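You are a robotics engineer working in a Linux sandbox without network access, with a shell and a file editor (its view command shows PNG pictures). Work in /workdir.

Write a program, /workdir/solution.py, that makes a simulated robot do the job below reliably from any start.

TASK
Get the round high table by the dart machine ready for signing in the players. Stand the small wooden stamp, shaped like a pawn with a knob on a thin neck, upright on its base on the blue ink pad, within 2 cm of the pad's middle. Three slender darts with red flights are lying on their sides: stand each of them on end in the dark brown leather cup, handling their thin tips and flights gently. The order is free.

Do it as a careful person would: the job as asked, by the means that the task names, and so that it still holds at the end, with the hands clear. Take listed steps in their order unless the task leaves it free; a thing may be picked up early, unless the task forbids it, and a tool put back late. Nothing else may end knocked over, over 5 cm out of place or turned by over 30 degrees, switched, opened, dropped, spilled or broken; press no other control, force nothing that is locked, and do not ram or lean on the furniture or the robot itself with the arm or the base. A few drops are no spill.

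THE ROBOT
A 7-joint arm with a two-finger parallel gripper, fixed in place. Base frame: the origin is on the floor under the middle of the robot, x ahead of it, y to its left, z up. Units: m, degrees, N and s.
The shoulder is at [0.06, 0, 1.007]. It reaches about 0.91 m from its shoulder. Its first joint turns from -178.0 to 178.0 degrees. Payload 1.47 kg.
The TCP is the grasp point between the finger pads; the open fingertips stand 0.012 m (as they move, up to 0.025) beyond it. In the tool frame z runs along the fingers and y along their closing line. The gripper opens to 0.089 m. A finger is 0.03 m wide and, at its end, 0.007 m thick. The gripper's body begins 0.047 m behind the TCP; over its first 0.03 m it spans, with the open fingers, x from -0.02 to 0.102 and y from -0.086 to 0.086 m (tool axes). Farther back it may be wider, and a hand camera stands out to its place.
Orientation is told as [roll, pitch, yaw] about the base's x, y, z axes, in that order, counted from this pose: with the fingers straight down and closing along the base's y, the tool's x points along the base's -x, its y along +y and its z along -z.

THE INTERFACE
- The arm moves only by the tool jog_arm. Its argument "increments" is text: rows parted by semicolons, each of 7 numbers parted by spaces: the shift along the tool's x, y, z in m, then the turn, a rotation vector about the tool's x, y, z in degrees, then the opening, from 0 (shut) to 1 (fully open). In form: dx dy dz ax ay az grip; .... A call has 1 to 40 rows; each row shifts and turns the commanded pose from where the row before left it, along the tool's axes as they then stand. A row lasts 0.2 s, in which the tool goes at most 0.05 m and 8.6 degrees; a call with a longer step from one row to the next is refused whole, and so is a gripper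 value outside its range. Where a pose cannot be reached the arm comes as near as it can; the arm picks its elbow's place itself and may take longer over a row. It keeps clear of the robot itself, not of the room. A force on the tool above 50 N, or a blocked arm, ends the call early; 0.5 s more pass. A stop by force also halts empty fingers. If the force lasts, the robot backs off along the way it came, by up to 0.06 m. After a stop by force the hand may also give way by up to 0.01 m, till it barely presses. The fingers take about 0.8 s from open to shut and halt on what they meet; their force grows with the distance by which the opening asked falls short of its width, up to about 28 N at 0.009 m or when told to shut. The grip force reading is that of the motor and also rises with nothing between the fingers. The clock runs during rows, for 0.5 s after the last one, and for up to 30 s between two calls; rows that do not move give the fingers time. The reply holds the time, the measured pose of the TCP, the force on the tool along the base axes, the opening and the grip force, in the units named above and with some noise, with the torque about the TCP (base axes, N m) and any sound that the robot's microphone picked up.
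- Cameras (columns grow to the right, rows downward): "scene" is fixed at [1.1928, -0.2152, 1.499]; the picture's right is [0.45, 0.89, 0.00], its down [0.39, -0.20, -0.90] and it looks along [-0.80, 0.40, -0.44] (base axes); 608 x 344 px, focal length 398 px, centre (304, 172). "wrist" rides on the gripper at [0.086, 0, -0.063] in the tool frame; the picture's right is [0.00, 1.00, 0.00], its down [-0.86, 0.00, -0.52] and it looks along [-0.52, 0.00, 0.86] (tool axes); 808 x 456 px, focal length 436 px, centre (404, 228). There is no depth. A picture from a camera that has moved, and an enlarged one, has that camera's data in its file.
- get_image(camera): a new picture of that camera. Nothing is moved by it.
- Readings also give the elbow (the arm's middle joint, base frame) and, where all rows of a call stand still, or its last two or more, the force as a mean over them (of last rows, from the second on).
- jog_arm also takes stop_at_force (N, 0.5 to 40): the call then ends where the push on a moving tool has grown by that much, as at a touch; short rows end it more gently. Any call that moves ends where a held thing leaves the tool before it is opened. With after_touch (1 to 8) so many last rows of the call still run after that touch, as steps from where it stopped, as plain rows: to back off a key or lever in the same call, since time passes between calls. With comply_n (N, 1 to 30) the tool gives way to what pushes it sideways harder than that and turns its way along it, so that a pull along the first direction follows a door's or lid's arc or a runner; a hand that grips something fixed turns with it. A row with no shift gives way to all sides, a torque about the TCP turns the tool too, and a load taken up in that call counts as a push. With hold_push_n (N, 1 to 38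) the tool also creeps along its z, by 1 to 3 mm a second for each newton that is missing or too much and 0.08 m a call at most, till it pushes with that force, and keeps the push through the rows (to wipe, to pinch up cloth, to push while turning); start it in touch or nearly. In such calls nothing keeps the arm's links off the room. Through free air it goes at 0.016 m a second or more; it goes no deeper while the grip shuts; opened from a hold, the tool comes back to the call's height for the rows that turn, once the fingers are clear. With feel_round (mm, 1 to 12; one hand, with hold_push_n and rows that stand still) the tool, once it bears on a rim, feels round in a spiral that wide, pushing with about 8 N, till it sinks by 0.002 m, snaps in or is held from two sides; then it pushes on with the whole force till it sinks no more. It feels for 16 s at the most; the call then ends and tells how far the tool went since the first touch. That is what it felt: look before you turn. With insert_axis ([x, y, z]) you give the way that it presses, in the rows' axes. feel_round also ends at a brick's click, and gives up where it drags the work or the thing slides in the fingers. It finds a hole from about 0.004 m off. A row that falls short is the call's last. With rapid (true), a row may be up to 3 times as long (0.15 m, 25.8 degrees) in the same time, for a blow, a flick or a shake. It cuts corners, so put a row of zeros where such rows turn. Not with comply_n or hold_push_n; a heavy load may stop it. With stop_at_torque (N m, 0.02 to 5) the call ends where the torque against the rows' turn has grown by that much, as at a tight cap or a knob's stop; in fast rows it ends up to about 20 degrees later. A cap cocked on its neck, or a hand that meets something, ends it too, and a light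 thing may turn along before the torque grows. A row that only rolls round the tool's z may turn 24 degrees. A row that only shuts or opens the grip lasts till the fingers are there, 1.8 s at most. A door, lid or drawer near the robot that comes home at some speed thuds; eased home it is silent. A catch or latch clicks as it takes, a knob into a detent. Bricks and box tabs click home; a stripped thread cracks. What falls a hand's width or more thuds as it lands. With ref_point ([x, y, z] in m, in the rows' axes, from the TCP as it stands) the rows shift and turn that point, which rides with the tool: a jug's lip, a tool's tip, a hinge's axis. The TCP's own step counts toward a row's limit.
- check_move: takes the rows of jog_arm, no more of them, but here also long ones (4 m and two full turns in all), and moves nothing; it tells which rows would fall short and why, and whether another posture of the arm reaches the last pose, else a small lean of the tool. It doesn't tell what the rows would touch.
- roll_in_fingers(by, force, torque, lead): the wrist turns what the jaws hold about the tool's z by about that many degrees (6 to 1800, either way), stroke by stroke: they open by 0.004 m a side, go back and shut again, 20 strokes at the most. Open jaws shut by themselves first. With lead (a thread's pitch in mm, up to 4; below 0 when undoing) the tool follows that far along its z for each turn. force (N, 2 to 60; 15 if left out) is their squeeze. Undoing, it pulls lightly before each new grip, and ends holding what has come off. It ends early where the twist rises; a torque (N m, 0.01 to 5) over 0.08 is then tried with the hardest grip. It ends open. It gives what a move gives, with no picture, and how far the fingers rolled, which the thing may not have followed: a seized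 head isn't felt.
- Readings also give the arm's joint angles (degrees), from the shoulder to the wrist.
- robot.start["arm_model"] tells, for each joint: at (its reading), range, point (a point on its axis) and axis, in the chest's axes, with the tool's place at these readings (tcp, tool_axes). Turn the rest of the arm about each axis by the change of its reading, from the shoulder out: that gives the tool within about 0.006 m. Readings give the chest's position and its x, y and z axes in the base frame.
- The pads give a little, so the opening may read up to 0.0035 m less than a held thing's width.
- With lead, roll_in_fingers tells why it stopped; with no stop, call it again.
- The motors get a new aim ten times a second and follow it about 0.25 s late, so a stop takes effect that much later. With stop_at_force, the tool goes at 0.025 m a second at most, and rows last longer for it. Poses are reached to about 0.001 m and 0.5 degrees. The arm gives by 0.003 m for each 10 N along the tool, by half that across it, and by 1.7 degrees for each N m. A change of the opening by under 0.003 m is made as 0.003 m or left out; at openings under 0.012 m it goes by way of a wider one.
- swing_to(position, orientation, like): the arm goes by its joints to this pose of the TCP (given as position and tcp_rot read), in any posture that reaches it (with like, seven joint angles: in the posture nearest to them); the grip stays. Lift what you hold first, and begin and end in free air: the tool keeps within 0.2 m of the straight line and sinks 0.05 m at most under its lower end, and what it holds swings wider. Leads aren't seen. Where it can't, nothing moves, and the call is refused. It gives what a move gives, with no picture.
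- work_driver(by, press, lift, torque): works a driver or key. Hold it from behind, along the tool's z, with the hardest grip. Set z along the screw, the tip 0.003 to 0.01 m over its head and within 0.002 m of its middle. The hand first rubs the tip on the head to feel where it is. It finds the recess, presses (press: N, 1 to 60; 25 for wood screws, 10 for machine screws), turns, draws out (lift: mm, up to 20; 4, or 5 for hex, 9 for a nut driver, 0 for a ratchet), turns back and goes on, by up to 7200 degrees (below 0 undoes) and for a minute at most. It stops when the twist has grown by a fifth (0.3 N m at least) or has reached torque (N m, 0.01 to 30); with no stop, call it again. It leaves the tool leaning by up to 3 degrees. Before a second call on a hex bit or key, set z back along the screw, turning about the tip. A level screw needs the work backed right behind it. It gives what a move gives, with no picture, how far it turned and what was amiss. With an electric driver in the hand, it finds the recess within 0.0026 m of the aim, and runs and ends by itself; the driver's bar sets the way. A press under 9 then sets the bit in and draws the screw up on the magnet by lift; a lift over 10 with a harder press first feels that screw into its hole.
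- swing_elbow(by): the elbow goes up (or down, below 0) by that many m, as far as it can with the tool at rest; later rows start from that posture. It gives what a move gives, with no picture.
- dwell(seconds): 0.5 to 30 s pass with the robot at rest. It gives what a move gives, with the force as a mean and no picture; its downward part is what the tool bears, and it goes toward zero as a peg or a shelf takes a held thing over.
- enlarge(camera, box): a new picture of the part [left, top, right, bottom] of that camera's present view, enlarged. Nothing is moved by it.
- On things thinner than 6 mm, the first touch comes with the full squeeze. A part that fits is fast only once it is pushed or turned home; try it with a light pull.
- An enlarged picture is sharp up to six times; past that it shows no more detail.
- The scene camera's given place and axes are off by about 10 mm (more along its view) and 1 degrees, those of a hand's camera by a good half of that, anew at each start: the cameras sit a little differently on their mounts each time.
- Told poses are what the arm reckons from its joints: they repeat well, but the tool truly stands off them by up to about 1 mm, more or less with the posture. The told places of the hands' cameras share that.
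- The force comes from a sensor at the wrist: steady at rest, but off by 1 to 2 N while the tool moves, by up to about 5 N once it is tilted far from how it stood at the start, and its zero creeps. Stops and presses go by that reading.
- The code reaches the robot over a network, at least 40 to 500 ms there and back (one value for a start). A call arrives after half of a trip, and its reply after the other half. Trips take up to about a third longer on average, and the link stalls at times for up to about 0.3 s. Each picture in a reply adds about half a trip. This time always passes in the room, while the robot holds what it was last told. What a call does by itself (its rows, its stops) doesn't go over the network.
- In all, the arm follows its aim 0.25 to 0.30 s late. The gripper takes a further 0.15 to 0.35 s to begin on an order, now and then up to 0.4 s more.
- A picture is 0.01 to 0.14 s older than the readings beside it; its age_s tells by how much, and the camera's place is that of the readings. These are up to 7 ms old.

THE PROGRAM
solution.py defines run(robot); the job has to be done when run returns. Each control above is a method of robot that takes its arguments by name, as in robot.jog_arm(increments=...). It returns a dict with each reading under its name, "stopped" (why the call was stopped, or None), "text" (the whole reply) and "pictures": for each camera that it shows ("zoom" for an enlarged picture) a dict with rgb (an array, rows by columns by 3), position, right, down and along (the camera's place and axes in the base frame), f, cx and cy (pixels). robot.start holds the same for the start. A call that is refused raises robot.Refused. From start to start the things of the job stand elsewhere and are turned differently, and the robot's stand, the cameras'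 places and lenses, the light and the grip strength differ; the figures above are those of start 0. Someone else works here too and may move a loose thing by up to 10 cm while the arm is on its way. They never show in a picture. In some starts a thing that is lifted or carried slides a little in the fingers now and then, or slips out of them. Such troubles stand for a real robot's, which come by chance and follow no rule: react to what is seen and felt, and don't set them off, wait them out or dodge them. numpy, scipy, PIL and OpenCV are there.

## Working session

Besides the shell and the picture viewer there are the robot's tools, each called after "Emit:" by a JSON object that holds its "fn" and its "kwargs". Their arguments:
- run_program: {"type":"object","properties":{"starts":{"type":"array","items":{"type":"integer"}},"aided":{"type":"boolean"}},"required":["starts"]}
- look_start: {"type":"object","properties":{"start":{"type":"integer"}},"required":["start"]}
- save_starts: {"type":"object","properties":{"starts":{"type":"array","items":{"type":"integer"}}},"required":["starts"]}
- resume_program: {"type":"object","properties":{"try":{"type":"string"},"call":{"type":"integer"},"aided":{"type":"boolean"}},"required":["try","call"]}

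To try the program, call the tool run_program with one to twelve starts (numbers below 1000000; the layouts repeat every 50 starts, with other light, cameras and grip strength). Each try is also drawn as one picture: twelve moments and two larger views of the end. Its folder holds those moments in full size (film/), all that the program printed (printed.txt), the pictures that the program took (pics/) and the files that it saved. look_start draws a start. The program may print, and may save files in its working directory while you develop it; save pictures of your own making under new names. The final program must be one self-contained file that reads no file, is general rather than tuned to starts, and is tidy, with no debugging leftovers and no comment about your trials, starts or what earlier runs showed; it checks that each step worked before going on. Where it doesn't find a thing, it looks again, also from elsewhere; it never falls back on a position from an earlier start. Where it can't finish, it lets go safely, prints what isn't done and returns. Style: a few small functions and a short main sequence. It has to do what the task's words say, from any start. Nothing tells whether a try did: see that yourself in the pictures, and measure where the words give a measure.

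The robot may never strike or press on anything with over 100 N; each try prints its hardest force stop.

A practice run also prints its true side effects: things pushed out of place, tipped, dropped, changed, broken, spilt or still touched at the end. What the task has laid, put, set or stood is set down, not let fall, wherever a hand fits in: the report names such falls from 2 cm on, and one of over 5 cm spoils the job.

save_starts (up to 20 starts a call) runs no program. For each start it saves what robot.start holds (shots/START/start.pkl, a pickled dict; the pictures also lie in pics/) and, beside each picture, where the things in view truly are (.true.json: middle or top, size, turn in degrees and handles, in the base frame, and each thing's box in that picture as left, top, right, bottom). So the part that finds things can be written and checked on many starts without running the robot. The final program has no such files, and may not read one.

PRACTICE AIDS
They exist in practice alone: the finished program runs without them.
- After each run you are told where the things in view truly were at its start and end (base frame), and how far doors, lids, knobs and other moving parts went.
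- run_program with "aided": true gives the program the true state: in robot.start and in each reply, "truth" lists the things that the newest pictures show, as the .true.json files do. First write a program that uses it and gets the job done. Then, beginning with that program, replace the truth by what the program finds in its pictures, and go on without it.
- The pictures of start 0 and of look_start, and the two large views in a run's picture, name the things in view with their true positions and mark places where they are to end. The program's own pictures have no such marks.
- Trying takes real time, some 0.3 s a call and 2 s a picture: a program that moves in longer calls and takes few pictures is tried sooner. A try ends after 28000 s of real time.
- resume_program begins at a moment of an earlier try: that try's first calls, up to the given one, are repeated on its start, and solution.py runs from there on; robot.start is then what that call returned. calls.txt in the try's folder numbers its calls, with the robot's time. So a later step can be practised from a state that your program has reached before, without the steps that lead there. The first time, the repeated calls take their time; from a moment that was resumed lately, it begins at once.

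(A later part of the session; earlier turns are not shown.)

```bash
cd /workdir && cat dev/p1_arm.py dev/p2_table.py
```

```text
"""Stands the stamp on the ink pad and the three darts, tips down, in the leather cup."""
from contextlib import suppress
from dataclasses import dataclass, field, replace
from itertools import product

import cv2
import numpy as np
from scipy import ndimage
from scipy.optimize import least_squares, minimize
from scipy.spatial.transform import Rotation

UP = np.array([0.0, 0.0, 1.0])
FINGERS_DOWN = np.diag([-1.0, 1.0, -1.0])

# The hand, in the tool frame (m).
FULL_OPENING, LOOKING, NARROW = 0.089, 0.045, 0.018
FINGER_HALF, FINGER_THICK, FINGER_END = 0.016, 0.007, 0.0245
CAMERA_AT = np.array([0.086, 0.0, -0.063])
CAMERA_SLANT = 31.1

# The things (m). Places on a dart are counted from the barrel's front end, where the tip begins.
DARTS = 3
TABLE_RADIUS, HIGH_TABLE = 0.30, 1.0  # its height is measured later
TIP, BARREL_END, SHAFT_END, DART_END = -0.022, 0.050, 0.088, 0.123
DART_AXIS, FLIGHT_HALF = 0.005, 0.015
CUP_HEIGHT, CUP_FLOOR, CUP_RADIUS, CUP_INSIDE = 0.090, 0.004, 0.0375, 0.034
PAD_SIZE, PAD_HEIGHT = (0.100, 0.070), 0.013
STAMP_BASE, KNOB_HEIGHT = ((-0.031, -0.016, 0.0), (0.031, 0.016, 0.022)), 0.062


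class Trouble(Exception):
    """A step did not work out."""


# ---------------------------------------------------------------- geometry

def unit(v):
    return v / np.linalg.norm(v, axis=-1, keepdims=True)


def heading(degrees):
    angle = np.radians(degrees)
    return np.stack([np.cos(angle), np.sin(angle), 0 * angle], -1)


def bearing(v):
    return np.degrees(np.arctan2(v[..., 1], v[..., 0]))


def wrapped(degrees, period=360.0):
    return (degrees + period / 2) % period - period / 2


def turn(axis, degrees):
    return Rotation.from_rotvec(np.radians(np.asarray(degrees, float))[..., None] * axis).as_matrix()


def slanted(azimuth, slant):
    """Tool axes with the fingers `slant` degrees off straight down, toward `azimuth`.

    The closing line is level. The camera is above the fingers for a positive slant, under them for a negative one.
    """
    return turn(UP, azimuth) @ turn(np.array([0.0, -1.0, 0.0]), slant) @ np.diag([1.0, -1.0, -1.0])


def level_distance(a, b):
    return np.linalg.norm((np.asarray(a) - b)[..., :2], axis=-1)


def box_points(low, high, spacing=0.02):
    counts = np.ceil((np.subtract(high, low)) / spacing).astype(int) + 1
    return np.array(list(product(*map(np.linspace, low, high, counts))))


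def finger_points(opening):
    inner = opening / 2
    one = np.vstack([box_points((-FINGER_HALF, inner, -0.022), (FINGER_HALF, inner + FINGER_THICK, FINGER_END), 0.008),
                     box_points((-0.008, inner + 0.014, -0.022), (0.008, inner + 0.014, 0.012), 0.008)])
    return np.vstack([one, one * [1, -1, 1]])


def body_points(opening):
    knuckle = opening / 2 + 0.052
    return np.vstack([box_points((-0.008, -knuckle, -0.065), (0.008, knuckle, -0.037)),
                      box_points((-0.026, -0.051, -0.085), (0.026, 0.051, -0.047)),
                      box_points((-0.056, -0.018, -0.125), (-0.056, 0.018, -0.085)),
                      box_points((-0.038, -0.051, -0.175), (0.038, 0.051, -0.100), 0.026),
                      box_points((0.076, -0.014, -0.105), (0.110, 0.014, -0.069))])


def gap_to(posts, points, radii=0.0):
    """Least distance of each set of points (or balls) from upright cylinders, given as rows of x, y, radius, top."""
    least = np.full(points.shape[:-2], np.inf)
    for x, y, radius, top in posts:
        aside = np.hypot(points[..., 0] - x, points[..., 1] - y) - radius
        above = points[..., 2] - top
        gap = np.hypot(aside.clip(0), above.clip(0)) + np.maximum(aside, above).clip(None, 0)
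        least = np.minimum(least, (gap - radii).min(-1))
    return least


# ---------------------------------------------------------------- the arm

class Kinematics:
    """The arm's model. Every method works on many postures (radians) at once."""

    LINK_RADII = np.repeat([0.058, 0.053, 0.050, 0.043], [9, 6, 3, 5])

    def __init__(self, start):
        model, chest = start["arm_model"], np.array(start["chest position"])
        self.rest = np.radians(model["at"])
        self.points, self.axes = np.array(model["point"]) + chest, unit(np.array(model["axis"]))
        self.tcp = np.array(model["tcp"]) + chest
        self.tool = Rotation.from_matrix(np.array(model["tool_axes"]).T).as_matrix()
        self.shoulder = self.points[0]
        self.low, self.high = np.radians(np.array(model["range"]) + [8, -8]).T
        self.low[[3, 5]] = np.radians([33, 12])  # keeps the elbow and the wrist from going straight

    def forward(self, q):
        rot, shift, points, axes = np.tile(np.eye(3), (len(q), 1, 1)), np.zeros((len(q), 3)), [], []
        for point, axis, angle in zip(self.points, self.axes, (q - self.rest).T):
            points.append(rot @ point + shift)
            axes.append(rot @ axis)
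            rot = rot @ Rotation.from_rotvec(np.outer(angle, axis)).as_matrix()
            shift = points[-1] - rot @ point
        return rot @ self.tcp + shift, rot @ self.tool, np.stack(points, 1), np.stack(axes, 1)

    def refine(self, q, position, rot, rounds=25, elbow_up=0.0):
        """Postures near q for these poses, and whether each pose is reached."""
        for left in range(rounds, 0, -1):
            tcp, tool, points, axes = self.forward(q)
            miss = np.hstack([position - tcp, 0.3 * Rotation.from_matrix(rot @ tool.transpose(0, 2, 1)).as_rotvec()])
            effect = np.concatenate([np.cross(axes, tcp[:, None] - points), 0.3 * axes], 2)
            wish = -q * np.eye(7)[2] * elbow_up * (left > 10)
            stiff = effect.transpose(0, 2, 1) @ effect + 3e-4 * np.eye(6)
            step = wish + (effect @ np.linalg.solve(stiff, (miss - (wish[:, None] @ effect)[:, 0])[..., None]))[..., 0]
            q = q + step / np.maximum(1, np.abs(step).max(1, keepdims=True) / 0.4)
            q[:, :6] = q[:, :6].clip(self.low[:6], self.high[:6])
        return q, np.linalg.norm(miss, axis=1) < 5e-4

    def solve(self, position, rot):
        """Elbow-up postures for these poses, and whether each pose is reached."""
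        q = np.tile(np.radians([0.0, 10, 0, 75, 0, 80, 0]), (len(position), 1))
        q[:, 0] = np.radians(bearing(position - self.shoulder))
        camera_side = np.einsum("ni,nij->nj", rot[:, :, 0], self.forward(q)[1])
        q[:, 6] = np.radians(bearing(camera_side))
        q, reached = self.refine(q, position, rot, 45, 0.3)
        q[:, 6] = wrapped(q[:, 6], 2 * np.pi)
        return q, reached

    def links(self, q):
        """Centres of the balls that cover the upper arm, elbow, forearm, wrist and flange."""
        tcp, tool, points, axes = self.forward(q)
        spots = ([points[:, 1] + s * axes[:, 2] for s in (0.10, 0.16, 0.22, 0.27)]
                 + [points[:, 1] + 0.07 * axes[:, 2] + 0.075 * axes[:, 1]]
                 + [points[:, 3] + s * axes[:, 3] for s in (-0.08, -0.03, 0.02)]
                 + [points[:, 4] - 0.26 * axes[:, 4] - 0.075 * axes[:, 3]]
                 + [points[:, 4] - s * axes[:, 4] for s in np.linspace(0.05, 0.30, 6)]
                 + [points[:, 5] + s * axes[:, 5] for s in (-0.05, 0.0, 0.05)]
                 + [tcp - s * tool[:, :, 2] for s in (0.18, 0.21, 0.24, 0.275)]
                 + [(points[:, 5] + tcp - 0.18 * tool[:, :, 2]) / 2])
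        return np.stack(spots, 1)

    def room(self, q, opening, posts, load=None):
        """Spare room of each posture. The first post is the table, which the fingers and a load may touch."""
        tcp, tool = self.forward(q)[:2]
        small = finger_points(opening) if load is None else np.vstack([finger_points(opening), load])
        small, body = (tcp[:, None] + part @ tool.transpose(0, 2, 1) for part in (small, body_points(opening)))
        return np.min([gap_to(posts[1:], small), gap_to(posts, body) - 0.007,
                       gap_to(posts, self.links(q), self.LINK_RADII) - 0.012], axis=0)

    def rate(self, stages, posts, load=None):
        """For many ways through the same stages (positions, axes, opening): the last postures and the spare room."""
        q, spare = None, np.inf
        for position, rot, opening in stages:
            q, reached = self.solve(position, rot) if q is None else self.refine(q, position, rot)
            reached &= (self.low[6] < q[:, 6]) & (q[:, 6] < self.high[6])
            room = np.full(len(q), -np.inf)
            if reached.any():
                room[reached] = self.room(q[reached], opening, posts, load)
            spare = np.minimum(spare, room)
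        return q, spare


class Arm:
    """Moves the robot and keeps its latest readings."""

    def __init__(self, robot):
        self.robot, self.reading = robot, robot.start
        self.model = Kinematics(robot.start)
        self.aim = self.position, self.rot
        self.opening = FULL_OPENING
        self.load = None  # points of the held thing, in the tool frame
        self.taken = None  # the posture and pose in which it was taken

    @property
    def position(self):
        return np.array(self.reading["position"], float)

    @property
    def rot(self):
        return Rotation.from_euler("xyz", self.reading["tcp_rot"], degrees=True).as_matrix() @ FINGERS_DOWN

    @property
    def posture(self):
        return np.radians(self.reading["joint angles"])

    def note(self, reading, position, rot):
        """Takes in a move's reply and tells whether the tool got to its aim."""
        self.reading = reading
        arrived = not reading["stopped"] and np.linalg.norm(self.position - position) < 0.004
        self.aim = (position, rot) if arrived else (self.position, self.rot)
        if self.load is not None and reading["opening"] < 0.0015:
            self.load = None
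            raise Trouble("the held thing left the fingers")
        return arrived

    def glide(self, position, rot=None, opening=None, step=0.025, **guard):
        """A straight move; tells whether it got to its end."""
        here, axes = self.aim
        rot = axes if rot is None else rot
        self.opening = self.opening if opening is None else opening
        spin = Rotation.from_matrix(axes.T @ rot).as_rotvec(degrees=True)
        count = int(np.clip(np.ceil(max(np.linalg.norm(position - here) / step, np.linalg.norm(spin) / 5)), 1, 40))
        rows = [[*(position - here) / count @ axes @ turn(spin, k / count), *spin / count, self.opening / FULL_OPENING]
                for k in range(count)]
        text = "; ".join(" ".join(f"{value:.6f}" for value in row) for row in rows)
        return self.note(self.robot.jog_arm(increments=text, **guard), position, rot)

    def move(self, position, rot=None, opening=None, step=0.025):
        if not self.glide(position, rot, opening, step) and np.linalg.norm(self.position - position) > 0.008:
            raise Trouble("a move fell short")

    def feel(self, position, rot=None, force=2.0, step=0.002):
        """A slow move that ends at a touch; tells whether there was one."""
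        self.glide(position, rot, step=step, stop_at_force=force)
        return bool(self.reading["stopped"])

    def draw_back(self, distance):
        """Away from where the fingers point, as far as the arm can."""
        self.glide(self.aim[0] - distance * self.aim[1][:, 2])

    def jaws(self, opening):
        self.glide(*self.aim, opening)
        return self.reading["opening"]

    def let_go(self, opening):
        self.load = None
        self.jaws(opening)

    def route(self, goal, posts):
        """Postures that take the tool to a goal posture along a line, arched as little as clears everything."""
        start, model, posts = self.posture, self.model, posts[:1] + posts
        ends = model.forward(np.array([start, goal]))[0]
        wanted = min(0.015, model.room(np.array([start, goal]), self.opening, posts, self.load).min() - 0.003)
        best, most = None, min(0.0, wanted)
        even = list(np.linspace(0, 1, int(np.abs(goal - start).max() / 1.0) + 2))
        shapes = even, [0] + even, even + [1], [0] + even + [1]
        for arch, shares in product((0.0, 0.03, 0.06, 0.10, 0.15, 0.20, 0.27), shapes):
            share = np.array(shares)[:, None]
            way, line = start + share * (goal - start), ends[0] + share * (ends[1] - ends[0])
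            line[:, 2] = line[:, 2].clip(ends[:, 2].min() + arch)
            position, rot = model.forward(way)[:2]
            exact, reached = model.refine(way, line, rot)
            way[:, 1] -= (line - position)[:, 2] / level_distance(position, model.shoulder)
            way[reached] = exact[reached]
            way[:, 6] = way[:, 6].clip(-3.0, 3.0)
            way[0], way[-1] = start, goal
            fine = np.vstack([np.linspace(a, b, 12) for a, b in zip(way, way[1:])])
            if (spare := model.room(fine, self.opening, posts, self.load).min()) > most:
                best, most = way[1:], spare
                if spare > wanted:
                    break
        if best is None:
            raise Trouble("there is no clear way for the arm")
        return best

    def travel(self, goal, posts):
        way = self.route(goal, posts)
        for q, position, rot in zip(way, *self.model.forward(way)[:2]):
            self.swing(q, position, rot)

    def swing(self, q, position, rot):
        angles = Rotation.from_matrix(rot @ FINGERS_DOWN).as_euler("xyz", degrees=True)
        try:
            reading = self.robot.swing_to(position=position.tolist(), orientation=angles.tolist(), like=np.degrees(q).tolist())
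        except self.robot.Refused:
            return self.move(position, rot)
        if not self.note(reading, position, rot) and reading["stopped"]:
            raise Trouble(f"a swing was stopped: {reading['stopped']}")


# ---------------------------------------------------------------- what is where

# Upright cylinders that cover each thing: x and y in the thing's axes, radius, height.
POSTS = {
    "cup": [(0, 0, CUP_RADIUS, CUP_HEIGHT)],
    "pad": [(x, 0, 0.043, PAD_HEIGHT) for x in (-0.025, 0.025)],
    "stamp": [(x, 0, 0.022, 0.022) for x in (-0.016, 0.016)] + [(0, 0, 0.016, 0.078)],
    "fallen stamp": [(x, y, 0.016, 0.032) for x, y in ((0.011, -0.02), (0.011, 0.02), (0.02, 0), (0.04, 0), (0.062, 0))],
    "token": [(0, 0, 0.014, 0.003)],
    "dart": [(x, 0, 0.006, 0.010) for x in np.arange(-0.015, 0.09, 0.012)] + [(x, 0, 0.018, 0.010) for x in (0.098, 0.114)],
}


@dataclass(eq=False)
class Thing:
    """`place` is the middle of its foot. For a lying dart or stamp it is under the heavy end, and `yaw` points to the other."""
    shape: str
    place: np.ndarray
    yaw: float = 0.0
    doubt: float = np.inf  # grows with the distance and slant from which it was seen

    kind = property(lambda self: self.shape.split()[-1])
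    axes = property(lambda self: turn(UP, self.yaw))
    mark = property(lambda self: self.spots(PATTERNS[self.shape].centre))  # the middle of the outline by which it is known

    def at(self, along):
        return self.place + np.multiply.outer(along, heading(self.yaw))

    def spots(self, points):
        return self.place + points @ self.axes.T

    def matches(self, other):
        crosswise = self.kind == "dart" and abs(wrapped(self.yaw - other.yaw)) > 15
        return self.kind == other.kind and not crosswise and level_distance(self.mark, other.mark) < 0.014


@dataclass
class Table:
    middle: np.ndarray
    things: list = field(default_factory=list)  # without the darts in the cup and what the hand holds
    in_cup: int = 0
    flights: np.ndarray = field(default_factory=lambda: np.zeros((0, 3)))  # seen above the cup, from its middle

    def one(self, kind):
        return next((thing for thing in self.things if thing.kind == kind), None)

    cup = property(lambda self: self.one("cup"))
    pad = property(lambda self: self.one("pad"))
    stamp = property(lambda self: self.one("stamp"))
    darts = property(lambda self: [thing for thing in self.things if thing.kind == "dart"])

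    def note(self, new):
        """Takes in a sighting, unless there is a surer one of the same thing."""
        old = next((old for old in self.things if old.matches(new) or old.kind == new.kind != "dart"), None)
        if old is None:
            self.things.append(replace(new))
        elif new.doubt < old.doubt:
            vars(old).update(vars(new))

    def posts(self, *without):
        """The table and the things on it as upright cylinders (x, y, radius, top), less these and the pad under them."""
        posts = [(*self.middle[:2], TABLE_RADIUS + 0.015, self.middle[2])]
        without += (self.pad,) * any(thing.place[2] > self.middle[2] + PAD_HEIGHT / 2 for thing in without)
        for thing in (thing for thing in self.things if thing not in without):
            for along, aside, radius, height in POSTS[thing.shape]:
                x, y, top = thing.spots([along, aside, height])
                posts.append((x, y, radius, top))
            if thing.kind == "cup":
                spots = thing.place + np.unique((self.flights / 0.012).round(), axis=0) * 0.012
                posts += [(x, y, 0.010, thing.place[2] + DART_END + 0.004) for x, y, _ in spots]
        return posts

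    def on_pad(self, points):
        """Whether any of these points is over the pad."""
        return self.pad and (np.abs((points - self.pad.place) @ self.pad.axes)[:, :2] < np.divide(PAD_SIZE, 2)).all(1).any()

    def all_found(self):
        return None not in (self.cup, self.pad, self.stamp) and len(self.darts) + self.in_cup >= DARTS

    def stamp_stands(self):
        return (None not in (self.stamp, self.pad) and self.stamp.shape == "stamp"
                and level_distance(self.stamp.place, self.pad.place) < 0.014)
```

```bash
cd /workdir && cat dev/p3_see.py dev/p4_eye.py
```

```text
# ---------------------------------------------------------------- pictures

RED, YELLOW, BLUE, DARK, NOT_WOOD = range(5)


def colour_cues(rgb):
    """For each pixel, how much it looks like a flight, like brass or pale wood, ink, the cup, and unlike the table."""
    red, green, blue = cv2.split(cv2.GaussianBlur(np.array(rgb, np.float32), (0, 0), 0.7))
    wood = (red > 1.25 * green) & (green > 1.25 * blue) & (red < 2.5 * green) & (red > 30)
    level = 90.0
    if wood.sum() > 3000:
        level, green = np.median(red[wood]), green * np.median((red + blue)[wood] / (2 * green[wood]))
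    bright, off_wood = np.max([red, green, blue], axis=0), red + blue - 2 * green
    around = cv2.morphologyEx(green, cv2.MORPH_OPEN, np.ones((41, 41)))
    shine = (green - around) / (np.maximum(around, 0.6 * level) + 10) - 0.7
    halo = 12 * cv2.GaussianBlur(np.float32((red > 240) & (blue > 170) & (red > blue + 10) & (shine > 0.3)), (0, 0), 6)  # a glint tints what is round it
    cues = [np.minimum(red - green, off_wood) / (np.maximum(bright, level) + 10) / 0.6,
            np.maximum(np.minimum(green - blue, -off_wood) / (np.maximum(bright, 0.6 * level) + 10) / 0.3 - halo, shine),
            (blue - np.maximum(red, green)) / (np.maximum(bright, 0.6 * level) + 10) / 0.5,
            np.log(level / (bright + 3)) / 2.2,
            (0.27 - np.log((red + 6) / (np.maximum(green, blue) + 6))) / 0.24]
    cues = [cue.clip(0, 1).astype(np.float32) for cue in cues]
    cues[DARK][ndimage.binary_dilation(cues[RED] > 0.5, iterations=3)] = np.nan  # flights cover the cup's rim
    return cues


@dataclass
class View:
    """A picture with its camera: the columns of `axes` are right, down and along. Hidden pixels are nan."""
    cues: list
    position: np.ndarray
    axes: np.ndarray
    focal: float
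    middle: np.ndarray

    @classmethod
    def of(cls, picture):
        axes = Rotation.from_matrix(np.column_stack([picture[k] for k in ("right", "down", "along")])).as_matrix()
        return cls(colour_cues(picture["rgb"]), np.array(picture["position"], float), axes,
                   picture["f"], np.array([picture["cx"], picture["cy"]]) - 0.5)

    def remounted(self, mount):
        """The view as it truly is, if the camera is shifted by mount[:3] and turned by mount[3:6] on its mount."""
        axes = self.axes @ Rotation.from_rotvec(mount[3:6]).as_matrix()
        return replace(self, position=self.position + self.axes @ mount[:3], axes=axes)

    def pixels(self, points):
        local = (points - self.position) @ self.axes
        return (self.middle + self.focal * local[..., :2] / local[..., 2:].clip(1e-4)).clip(-9999, 9999)

    def on_level(self, pixels, height):
        rays = np.insert((pixels - self.middle) / self.focal, 2, 1, -1) @ self.axes.T
        return self.position + rays * (np.asarray(height)[..., None] - self.position[2]) / rays[..., 2:]

    def steepness(self, points):
        return unit(self.position - points)[..., 2]

    def sample(self, cue, points):
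        where = self.pixels(points).astype(np.float32).reshape(len(points), -1, 2)
        return cv2.remap(self.cues[cue], where, None, cv2.INTER_LINEAR, borderValue=np.nan).reshape(points.shape[:-1])

    def without(self, parts, margin):
        """The view with the hull of each set of points hidden."""
        mask = np.zeros(self.cues[0].shape, np.uint8)
        for points, thickness in product(parts, (cv2.FILLED, 2 * margin)):
            cv2.drawContours(mask, [cv2.convexHull(self.pixels(points).astype(np.int32))], 0, 1, thickness)
        return replace(self, cues=[np.where(mask, np.float32("nan"), cue) for cue in self.cues])


def level_grid(middle, half, pitch):
    steps = np.arange(-round(half / pitch), round(half / pitch) + 1) * pitch
    return middle + np.stack([*np.meshgrid(steps, steps), np.zeros((len(steps),) * 2)], -1)


def find_table(views, height):
    """Middle of the disc of wood within the arm's reach."""
    grid = level_grid(height * UP, 1.2, 0.008)
    radius = level_distance(level_grid(np.zeros(3), TABLE_RADIUS + 0.06, 0.008), 0)
    disc = np.select([radius < TABLE_RADIUS, radius < TABLE_RADIUS + 0.06], [1.0, -1.0])
    wood = sum(np.nan_to_num(1 - 2 * view.sample(NOT_WOOD, grid)) for view in views)
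    score = cv2.filter2D(wood, -1, disc, borderType=cv2.BORDER_CONSTANT) * (level_distance(grid, 0) < 0.95)
    return grid[np.unravel_index(score.argmax(), score.shape)]


@dataclass
class Outline:
    """An edge that shows in one cue, in the thing's axes: its points where it faces the camera, and where it doesn't."""
    cue: int
    near: np.ndarray
    far: np.ndarray
    normals: np.ndarray
    weights: tuple = (0.5, 0.5, -0.5, -0.5)  # of the cue across the edge, from inside to outside

    @classmethod
    def box(cls, cue, rear, front, half, low, high):
        corners = np.array([(rear, -half, 0), (front, -half, 0), (front, half, 0), (rear, half, 0)])
        sides = [np.linspace(a, b, int(np.linalg.norm(b - a) / 0.005) + 3)[1:-1] for a, b in zip(corners, np.roll(corners, -1, 0))]
        normals = heading(np.repeat([-90.0, 0, 90, 180], list(map(len, sides))))
        return cls(cue, np.vstack(sides) + low * UP, np.vstack(sides) + high * UP, normals)

    @classmethod
    def ring(cls, cue, inner, outer, height):
        normals = heading(np.arange(0.0, 360, 8))
        return cls(cue, inner * normals + height * UP, outer * normals + height * UP, normals)

    def steps(self, view, places, yaws, width=0.003):
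        """For many poses, at each point of the edge: by how much the cue is stronger inside than outside."""
        spin = turn(UP, yaws).transpose(0, 2, 1)
        near, far, normals = places[:, None] + self.near @ spin, places[:, None] + self.far @ spin, self.normals @ spin
        points = np.where(((view.position - far) * normals).sum(-1, keepdims=True) > 0, near, far)
        offsets = np.linspace(-width, width, 4)
        return view.sample(self.cue, points[:, :, None] + normals[:, :, None] * offsets[:, None]) @ self.weights

    def inside(self):
        centre = self.far.mean(0)
        return np.vstack([centre + share * (self.far - centre) for share in (0.3, 0.6, 0.8)])


@dataclass
class Pattern:
    """How a thing looks. Its first two outlines must be so much in sight and so clear: edge contrast times strength inside."""
    shape: str
    outlines: list
    yaws: np.ndarray
    in_sight: float
    clear: float

    centre = property(lambda self: self.outlines[0].far.mean(0))
    size = property(lambda self: np.ptp(self.outlines[0].far[:, :2], axis=0))

    def blobs(self, view, middle):
        """Places over the table where the first cue is strongest over about its outline's area."""
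        grid = level_grid(middle + self.centre[2] * UP, TABLE_RADIUS + 0.02, 0.003)
        width = self.size.min()
        strength = cv2.GaussianBlur(np.nan_to_num(view.sample(self.outlines[0].cue, grid)), (0, 0), width / 0.009)
        peaks = (strength == ndimage.maximum_filter(strength, int(width / 0.003))) & (strength > 0.15)
        peaks &= (level_distance(grid, middle) < TABLE_RADIUS + 0.02 - width / 1.6) & (view.steepness(grid) > 0.55)
        return grid[peaks][np.argsort(-strength[peaks])[:6]]

    def fit(self, view, blob, yaws):
        """How well the first outline suits the picture at the best pose near a blob, and the thing in that pose."""
        span = self.size.max() / 3
        shifts = np.linspace(-span, span, 2 * int(span / 0.0045) + 1)
        poses = np.array(list(product(shifts, shifts, yaws)))  # along the thing, across it, yaw
        nudges = np.array(list(product((0, -0.002, 0.002, -0.005, 0.005), (0, -0.002, 0.002), (0, -2, 2))))
        for size in (1, 1, 1, 0.5, 0.5, 0.25, 0.25, 0.12, 0.06):
            places = blob + np.einsum("nij,nj->ni", turn(UP, poses[:, 2]), poses * [1, 1, 0] - self.centre)
            steps = [outline.steps(view, places, poses[:, 2], 0.003 if size > 0.5 else 0.0016) for outline in self.outlines]
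            scores = np.array([np.nan_to_num(each).mean(1) for each in steps])
            best = scores.sum(0).argmax()
            thing, poses = Thing(self.shape, places[best], poses[best, 2]), poses[best] + size * nudges
        thing.doubt = np.linalg.norm(view.position - blob) / (view.steepness(blob) * self.share(view, thing) + 1e-3) ** 2
        return scores[0, best], thing

    def share(self, view, thing):
        return min(np.isfinite(view.sample(RED, thing.spots(outline.far))).mean() for outline in self.outlines[:2])

    def suits(self, view, thing, average=np.median):
        for outline in self.outlines[:2]:
            steps = outline.steps(view, thing.place[None], np.array([thing.yaw]))
            inside = view.sample(outline.cue, thing.spots(outline.inside()))
            steps, inside = steps[np.isfinite(steps)], inside[np.isfinite(inside)]
            if min(len(steps), len(inside)) < 8 or average(steps) * inside.mean() < self.clear:
                return False
        return self.share(view, thing) >= self.in_sight

    def matches(self, view, table):
        """What the view shows of this pattern, with scores. A thing seen against the pad is sought on top of it."""
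        for blob in self.blobs(view, table.middle):
            score, thing = self.fit(view, blob, self.yaws)
            centres = thing.spots(np.array([outline.far.mean(0) for outline in self.outlines[:2]]))
            raised = view.on_level(view.pixels(centres), centres[:, 2] + PAD_HEIGHT)
            if thing.kind in ("stamp", "dart") and table.on_pad(raised):
                score, thing = self.fit(view, raised[0], self.yaws)
            if thing.doubt < 1.1 and level_distance(thing.place, table.middle) < TABLE_RADIUS + 0.015 and self.suits(view, thing):
                yield score, thing


FLIGHT = Outline.box(RED, SHAFT_END, DART_END, FLIGHT_HALF, DART_AXIS, DART_AXIS)
BARREL = Outline.box(YELLOW, 0, BARREL_END, 0.0045, DART_AXIS, DART_AXIS)
SHAFT = Outline.box(NOT_WOOD, BARREL_END, SHAFT_END, 0.0018, DART_AXIS, DART_AXIS)
POINT = Outline.box(NOT_WOOD, -0.018, 0, 0.0012, DART_AXIS, DART_AXIS)
INK = Outline.box(BLUE, -0.045, 0.045, 0.030, PAD_HEIGHT, PAD_HEIGHT)
RIM = [Outline.ring(DARK, CUP_INSIDE, far_side, CUP_HEIGHT) for far_side in (CUP_RADIUS - 0.0005, CUP_INSIDE)]
BASE_SIDE = Outline.box(YELLOW, 0.005, 0.023, 0.031, 0.002, 0.032)
RUBBER = Outline.box(BLUE, 0, 0.005, 0.030, 0.031, 0.031)
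NECK = replace(Outline.box(BLUE, 0.026, 0.042, 0.007, 0.016, 0.016), weights=(-1, -1, 0.5, 0.5))  # it hides the ink
PATTERNS = {pattern.shape: pattern for pattern in [
    Pattern("cup", RIM, np.zeros(1), 0.75, 0.09),
    Pattern("pad", [INK], np.arange(0.0, 180, 9), 0.5, 0.08),
    Pattern("dart", [FLIGHT, BARREL, SHAFT, POINT], np.arange(0.0, 360, 4), 0.6, 0.05),
    Pattern("stamp", [Outline.box(YELLOW, -0.031, 0.031, 0.016, 0.005, 0.022)], np.arange(0.0, 180, 10), 0.75, 0.09),
    Pattern("fallen stamp", [BASE_SIDE, RUBBER, NECK], np.arange(0.0, 360, 12), 0.75, 0.05),
    Pattern("token", [Outline.ring(YELLOW, 0.013, 0.013, 0.002)], np.zeros(1), 0.95, 0.55)]}


def seek(kind, view, table):
    """The things of this kind that a view shows, the best match first."""
    found = [pair for shape, pattern in PATTERNS.items() if shape.endswith(kind) for pair in pattern.matches(view, table)]
    return [thing for _, thing in sorted(found, key=lambda pair: -pair[0])]


def sightings(view, table):
    """What a view shows; it is noted on the table as well."""
    found = []
    for kind in ("cup", "pad", "dart", "dart", "stamp", "token"):  # twice, for darts whose flights touch
        things = seek(kind, view, table)[:DARTS if kind == "dart" else 1]
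        found += things
        for thing in things:
            table.note(thing)
            if kind in ("dart", "stamp"):  # what is explained must not pass for something else of that colour
                view = view.without([thing.spots(np.vstack([each.near, each.far])) for each in PATTERNS[thing.shape].outlines], 2)
    return found


# ---------------------------------------------------------------- looking

MOUNT_SPREAD = np.array([0.004, 0.004, 0.008, 0.009, 0.009, 0.009])  # m and radians


def inward(arm, position):
    return unit((arm.model.shoulder - position) * [1, 1, 0])


def adjusted(views, marks, seen, mount, height):
    """The mount and the table's height with which each mark falls on the pixels where it was seen."""
    def misfit(x):
        cameras, places = [view.remounted(x[:6]) for view in views], np.insert(x[7:].reshape(-1, 2), 2, x[6], 1)
        pixels = [cameras[view].pixels(places[mark] + (marks[mark][2] - height) * UP) - pixel for view, mark, pixel in seen]
        return np.concatenate([*np.multiply(pixels, 2), x[:6] / MOUNT_SPREAD, [(x[6] - HIGH_TABLE) / 0.05]])

    guess = np.concatenate([mount, [height], *(mark[:2] for mark in marks)])
    x = least_squares(misfit, guess, loss="cauchy", f_scale=2.5, x_scale=0.001).x
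    return x[:6], x[6]


class Eye:
    """Looks with the hand's camera."""

    def __init__(self, arm):
        self.arm, self.mount = arm, np.zeros(6)
        self.seemed_gone = []

    def aim(self, table, target, distance, azimuth=0, slant=CAMERA_SLANT):
        """Brings the camera above a target, leaning outward no more than it must; tells whether it could."""
        out = bearing(-inward(self.arm, target))
        rot = turn(heading(out - 90), np.arange(0.0, 56, 5)) @ slanted(out + azimuth, slant)
        along = rot @ turn(heading(-90), CAMERA_SLANT) @ UP
        q, spare = self.arm.model.rate([(target - distance * along - rot @ CAMERA_AT, rot, FULL_OPENING)], table.posts())
        if spare.max() > 0.02:
            self.arm.travel(q[(spare > 0.02).argmax()], table.posts())
            if self.arm.load is None and self.arm.opening < FULL_OPENING:
                self.arm.jaws(FULL_OPENING)
        return spare.max() > 0.02

    def shoot(self):
        """A view as the camera's told place gives it, and the fingers that stand in it."""
        arm = self.arm
        fingers = np.split(finger_points(arm.reading["opening"]), 2)
        fingers = [arm.position + np.vstack([finger, finger - 0.02 * UP]) @ arm.rot.T for finger in fingers]
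        return View.of(arm.robot.get_image(camera="wrist")["pictures"]["wrist"]), fingers

    def clear(self, view, fingers):
        return view.remounted(self.mount).without(fingers, 12)

    def view(self):
        return self.clear(*self.shoot())

    def confirm(self, table, thing):
        """Measures a thing anew. If it seems gone the step ends, unless it seemed so before and was found there after all."""
        view, pattern = self.view(), PATTERNS[thing.shape]
        again = pattern.fit(view, thing.mark, thing.yaw + np.arange(-8, 9, 2))[1]
        if again.matches(thing) and pattern.suits(view, again, np.mean):
            table.note(again)
        elif pattern.share(view, thing) > pattern.in_sight + 0.1 and not any(map(thing.matches, self.seemed_gone)):
            self.seemed_gone.append(replace(thing))
            raise Trouble(f"the {thing.kind} is no longer where it was")

    def overviews(self, table):
        return [(table.middle + shift * inward(self.arm, table.middle), 0.44) for shift in (0.13, -0.13)]

    def calibrate(self, table):
        """Finds how the camera sits on its mount, and the table's height, from the same things seen from several sides."""
        shots = [self.shoot() for vantage in self.overviews(table) if self.aim(table, *vantage)]
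        for shot in shots:
            sightings(self.clear(*shot), table)
        target = np.mean([thing.at(0.05) for thing in table.things if thing.kind != "cup"] or [table.middle], 0)
        sides = [(target, 0.30, 90, 15), (target, 0.30, 0, 50), (target, 0.30, -90, 15)]
        shots += [self.shoot() for vantage in sides if self.aim(table, *vantage)]
        for _ in range(3):
            views = [self.clear(*shot) for shot in shots]
            table.middle, table.things, marks, seen = find_table(views, table.middle[2]), [], [], []
            for index, view in enumerate(views):
                for thing in sightings(view, table):
                    if thing.kind != "stamp" and PATTERNS[thing.shape].share(view, thing) > 0.9:
                        gaps = [np.linalg.norm(thing.mark - other) for other in marks] + [0.025]
                        seen.append((index, np.argmin(gaps), view.pixels(thing.mark)))
                        marks += [thing.mark] * int(np.argmin(gaps) == len(marks))
            if len(seen) < len(marks) + 3:
                raise Trouble("too little was seen to set the camera by")
            self.mount, table.middle[2] = adjusted([view for view, _ in shots], marks, seen, self.mount, table.middle[2])

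    def inspect(self, table, fresh, thing):
        """Puts what is seen from close above in the place of a first sighting; returns it if it bears that out."""
        if not self.aim(table, thing.mark, 0.25):
            return thing
        fresh.things.remove(thing)
        sightings(view := self.view(), fresh)
        again = fresh.one(thing.kind)
        if again and again.kind == "cup":
            grid = level_grid(again.mark + 0.005 * UP, 0.056, 0.002)
            red = ndimage.binary_opening(view.sample(RED, grid) > 0.6) & (level_distance(grid, again.place) < 0.056)
            table.flights = grid[red] - again.place
        return again if again and level_distance(again.place, thing.place) < 0.04 else None

    def survey(self, table):
        """Looks the table over afresh, and from nearer and other sides for as long as something is missing."""
        fresh, sure = Table(table.middle, in_cup=table.in_cup), [None]
        for vantage in self.overviews(table):
            if self.aim(table, *vantage):
                sightings(self.view(), fresh)
        spots = [old.mark for old in table.things if old.kind != "token" and not any(map(old.matches, fresh.things))]
        spots += list(table.middle + 0.17 * heading(np.arange(0.0, 360, 60)))
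        for slant, spot in product((CAMERA_SLANT, 55), spots):
            for kind in ("stamp", "cup") * 2:
                if fresh.one(kind) not in sure:
                    sure.append(self.inspect(table, fresh, fresh.one(kind)))
            if fresh.all_found():
                break
            if self.aim(table, spot, 0.30, 0, slant):
                sightings(self.view(), fresh)
        table.things = fresh.things
```

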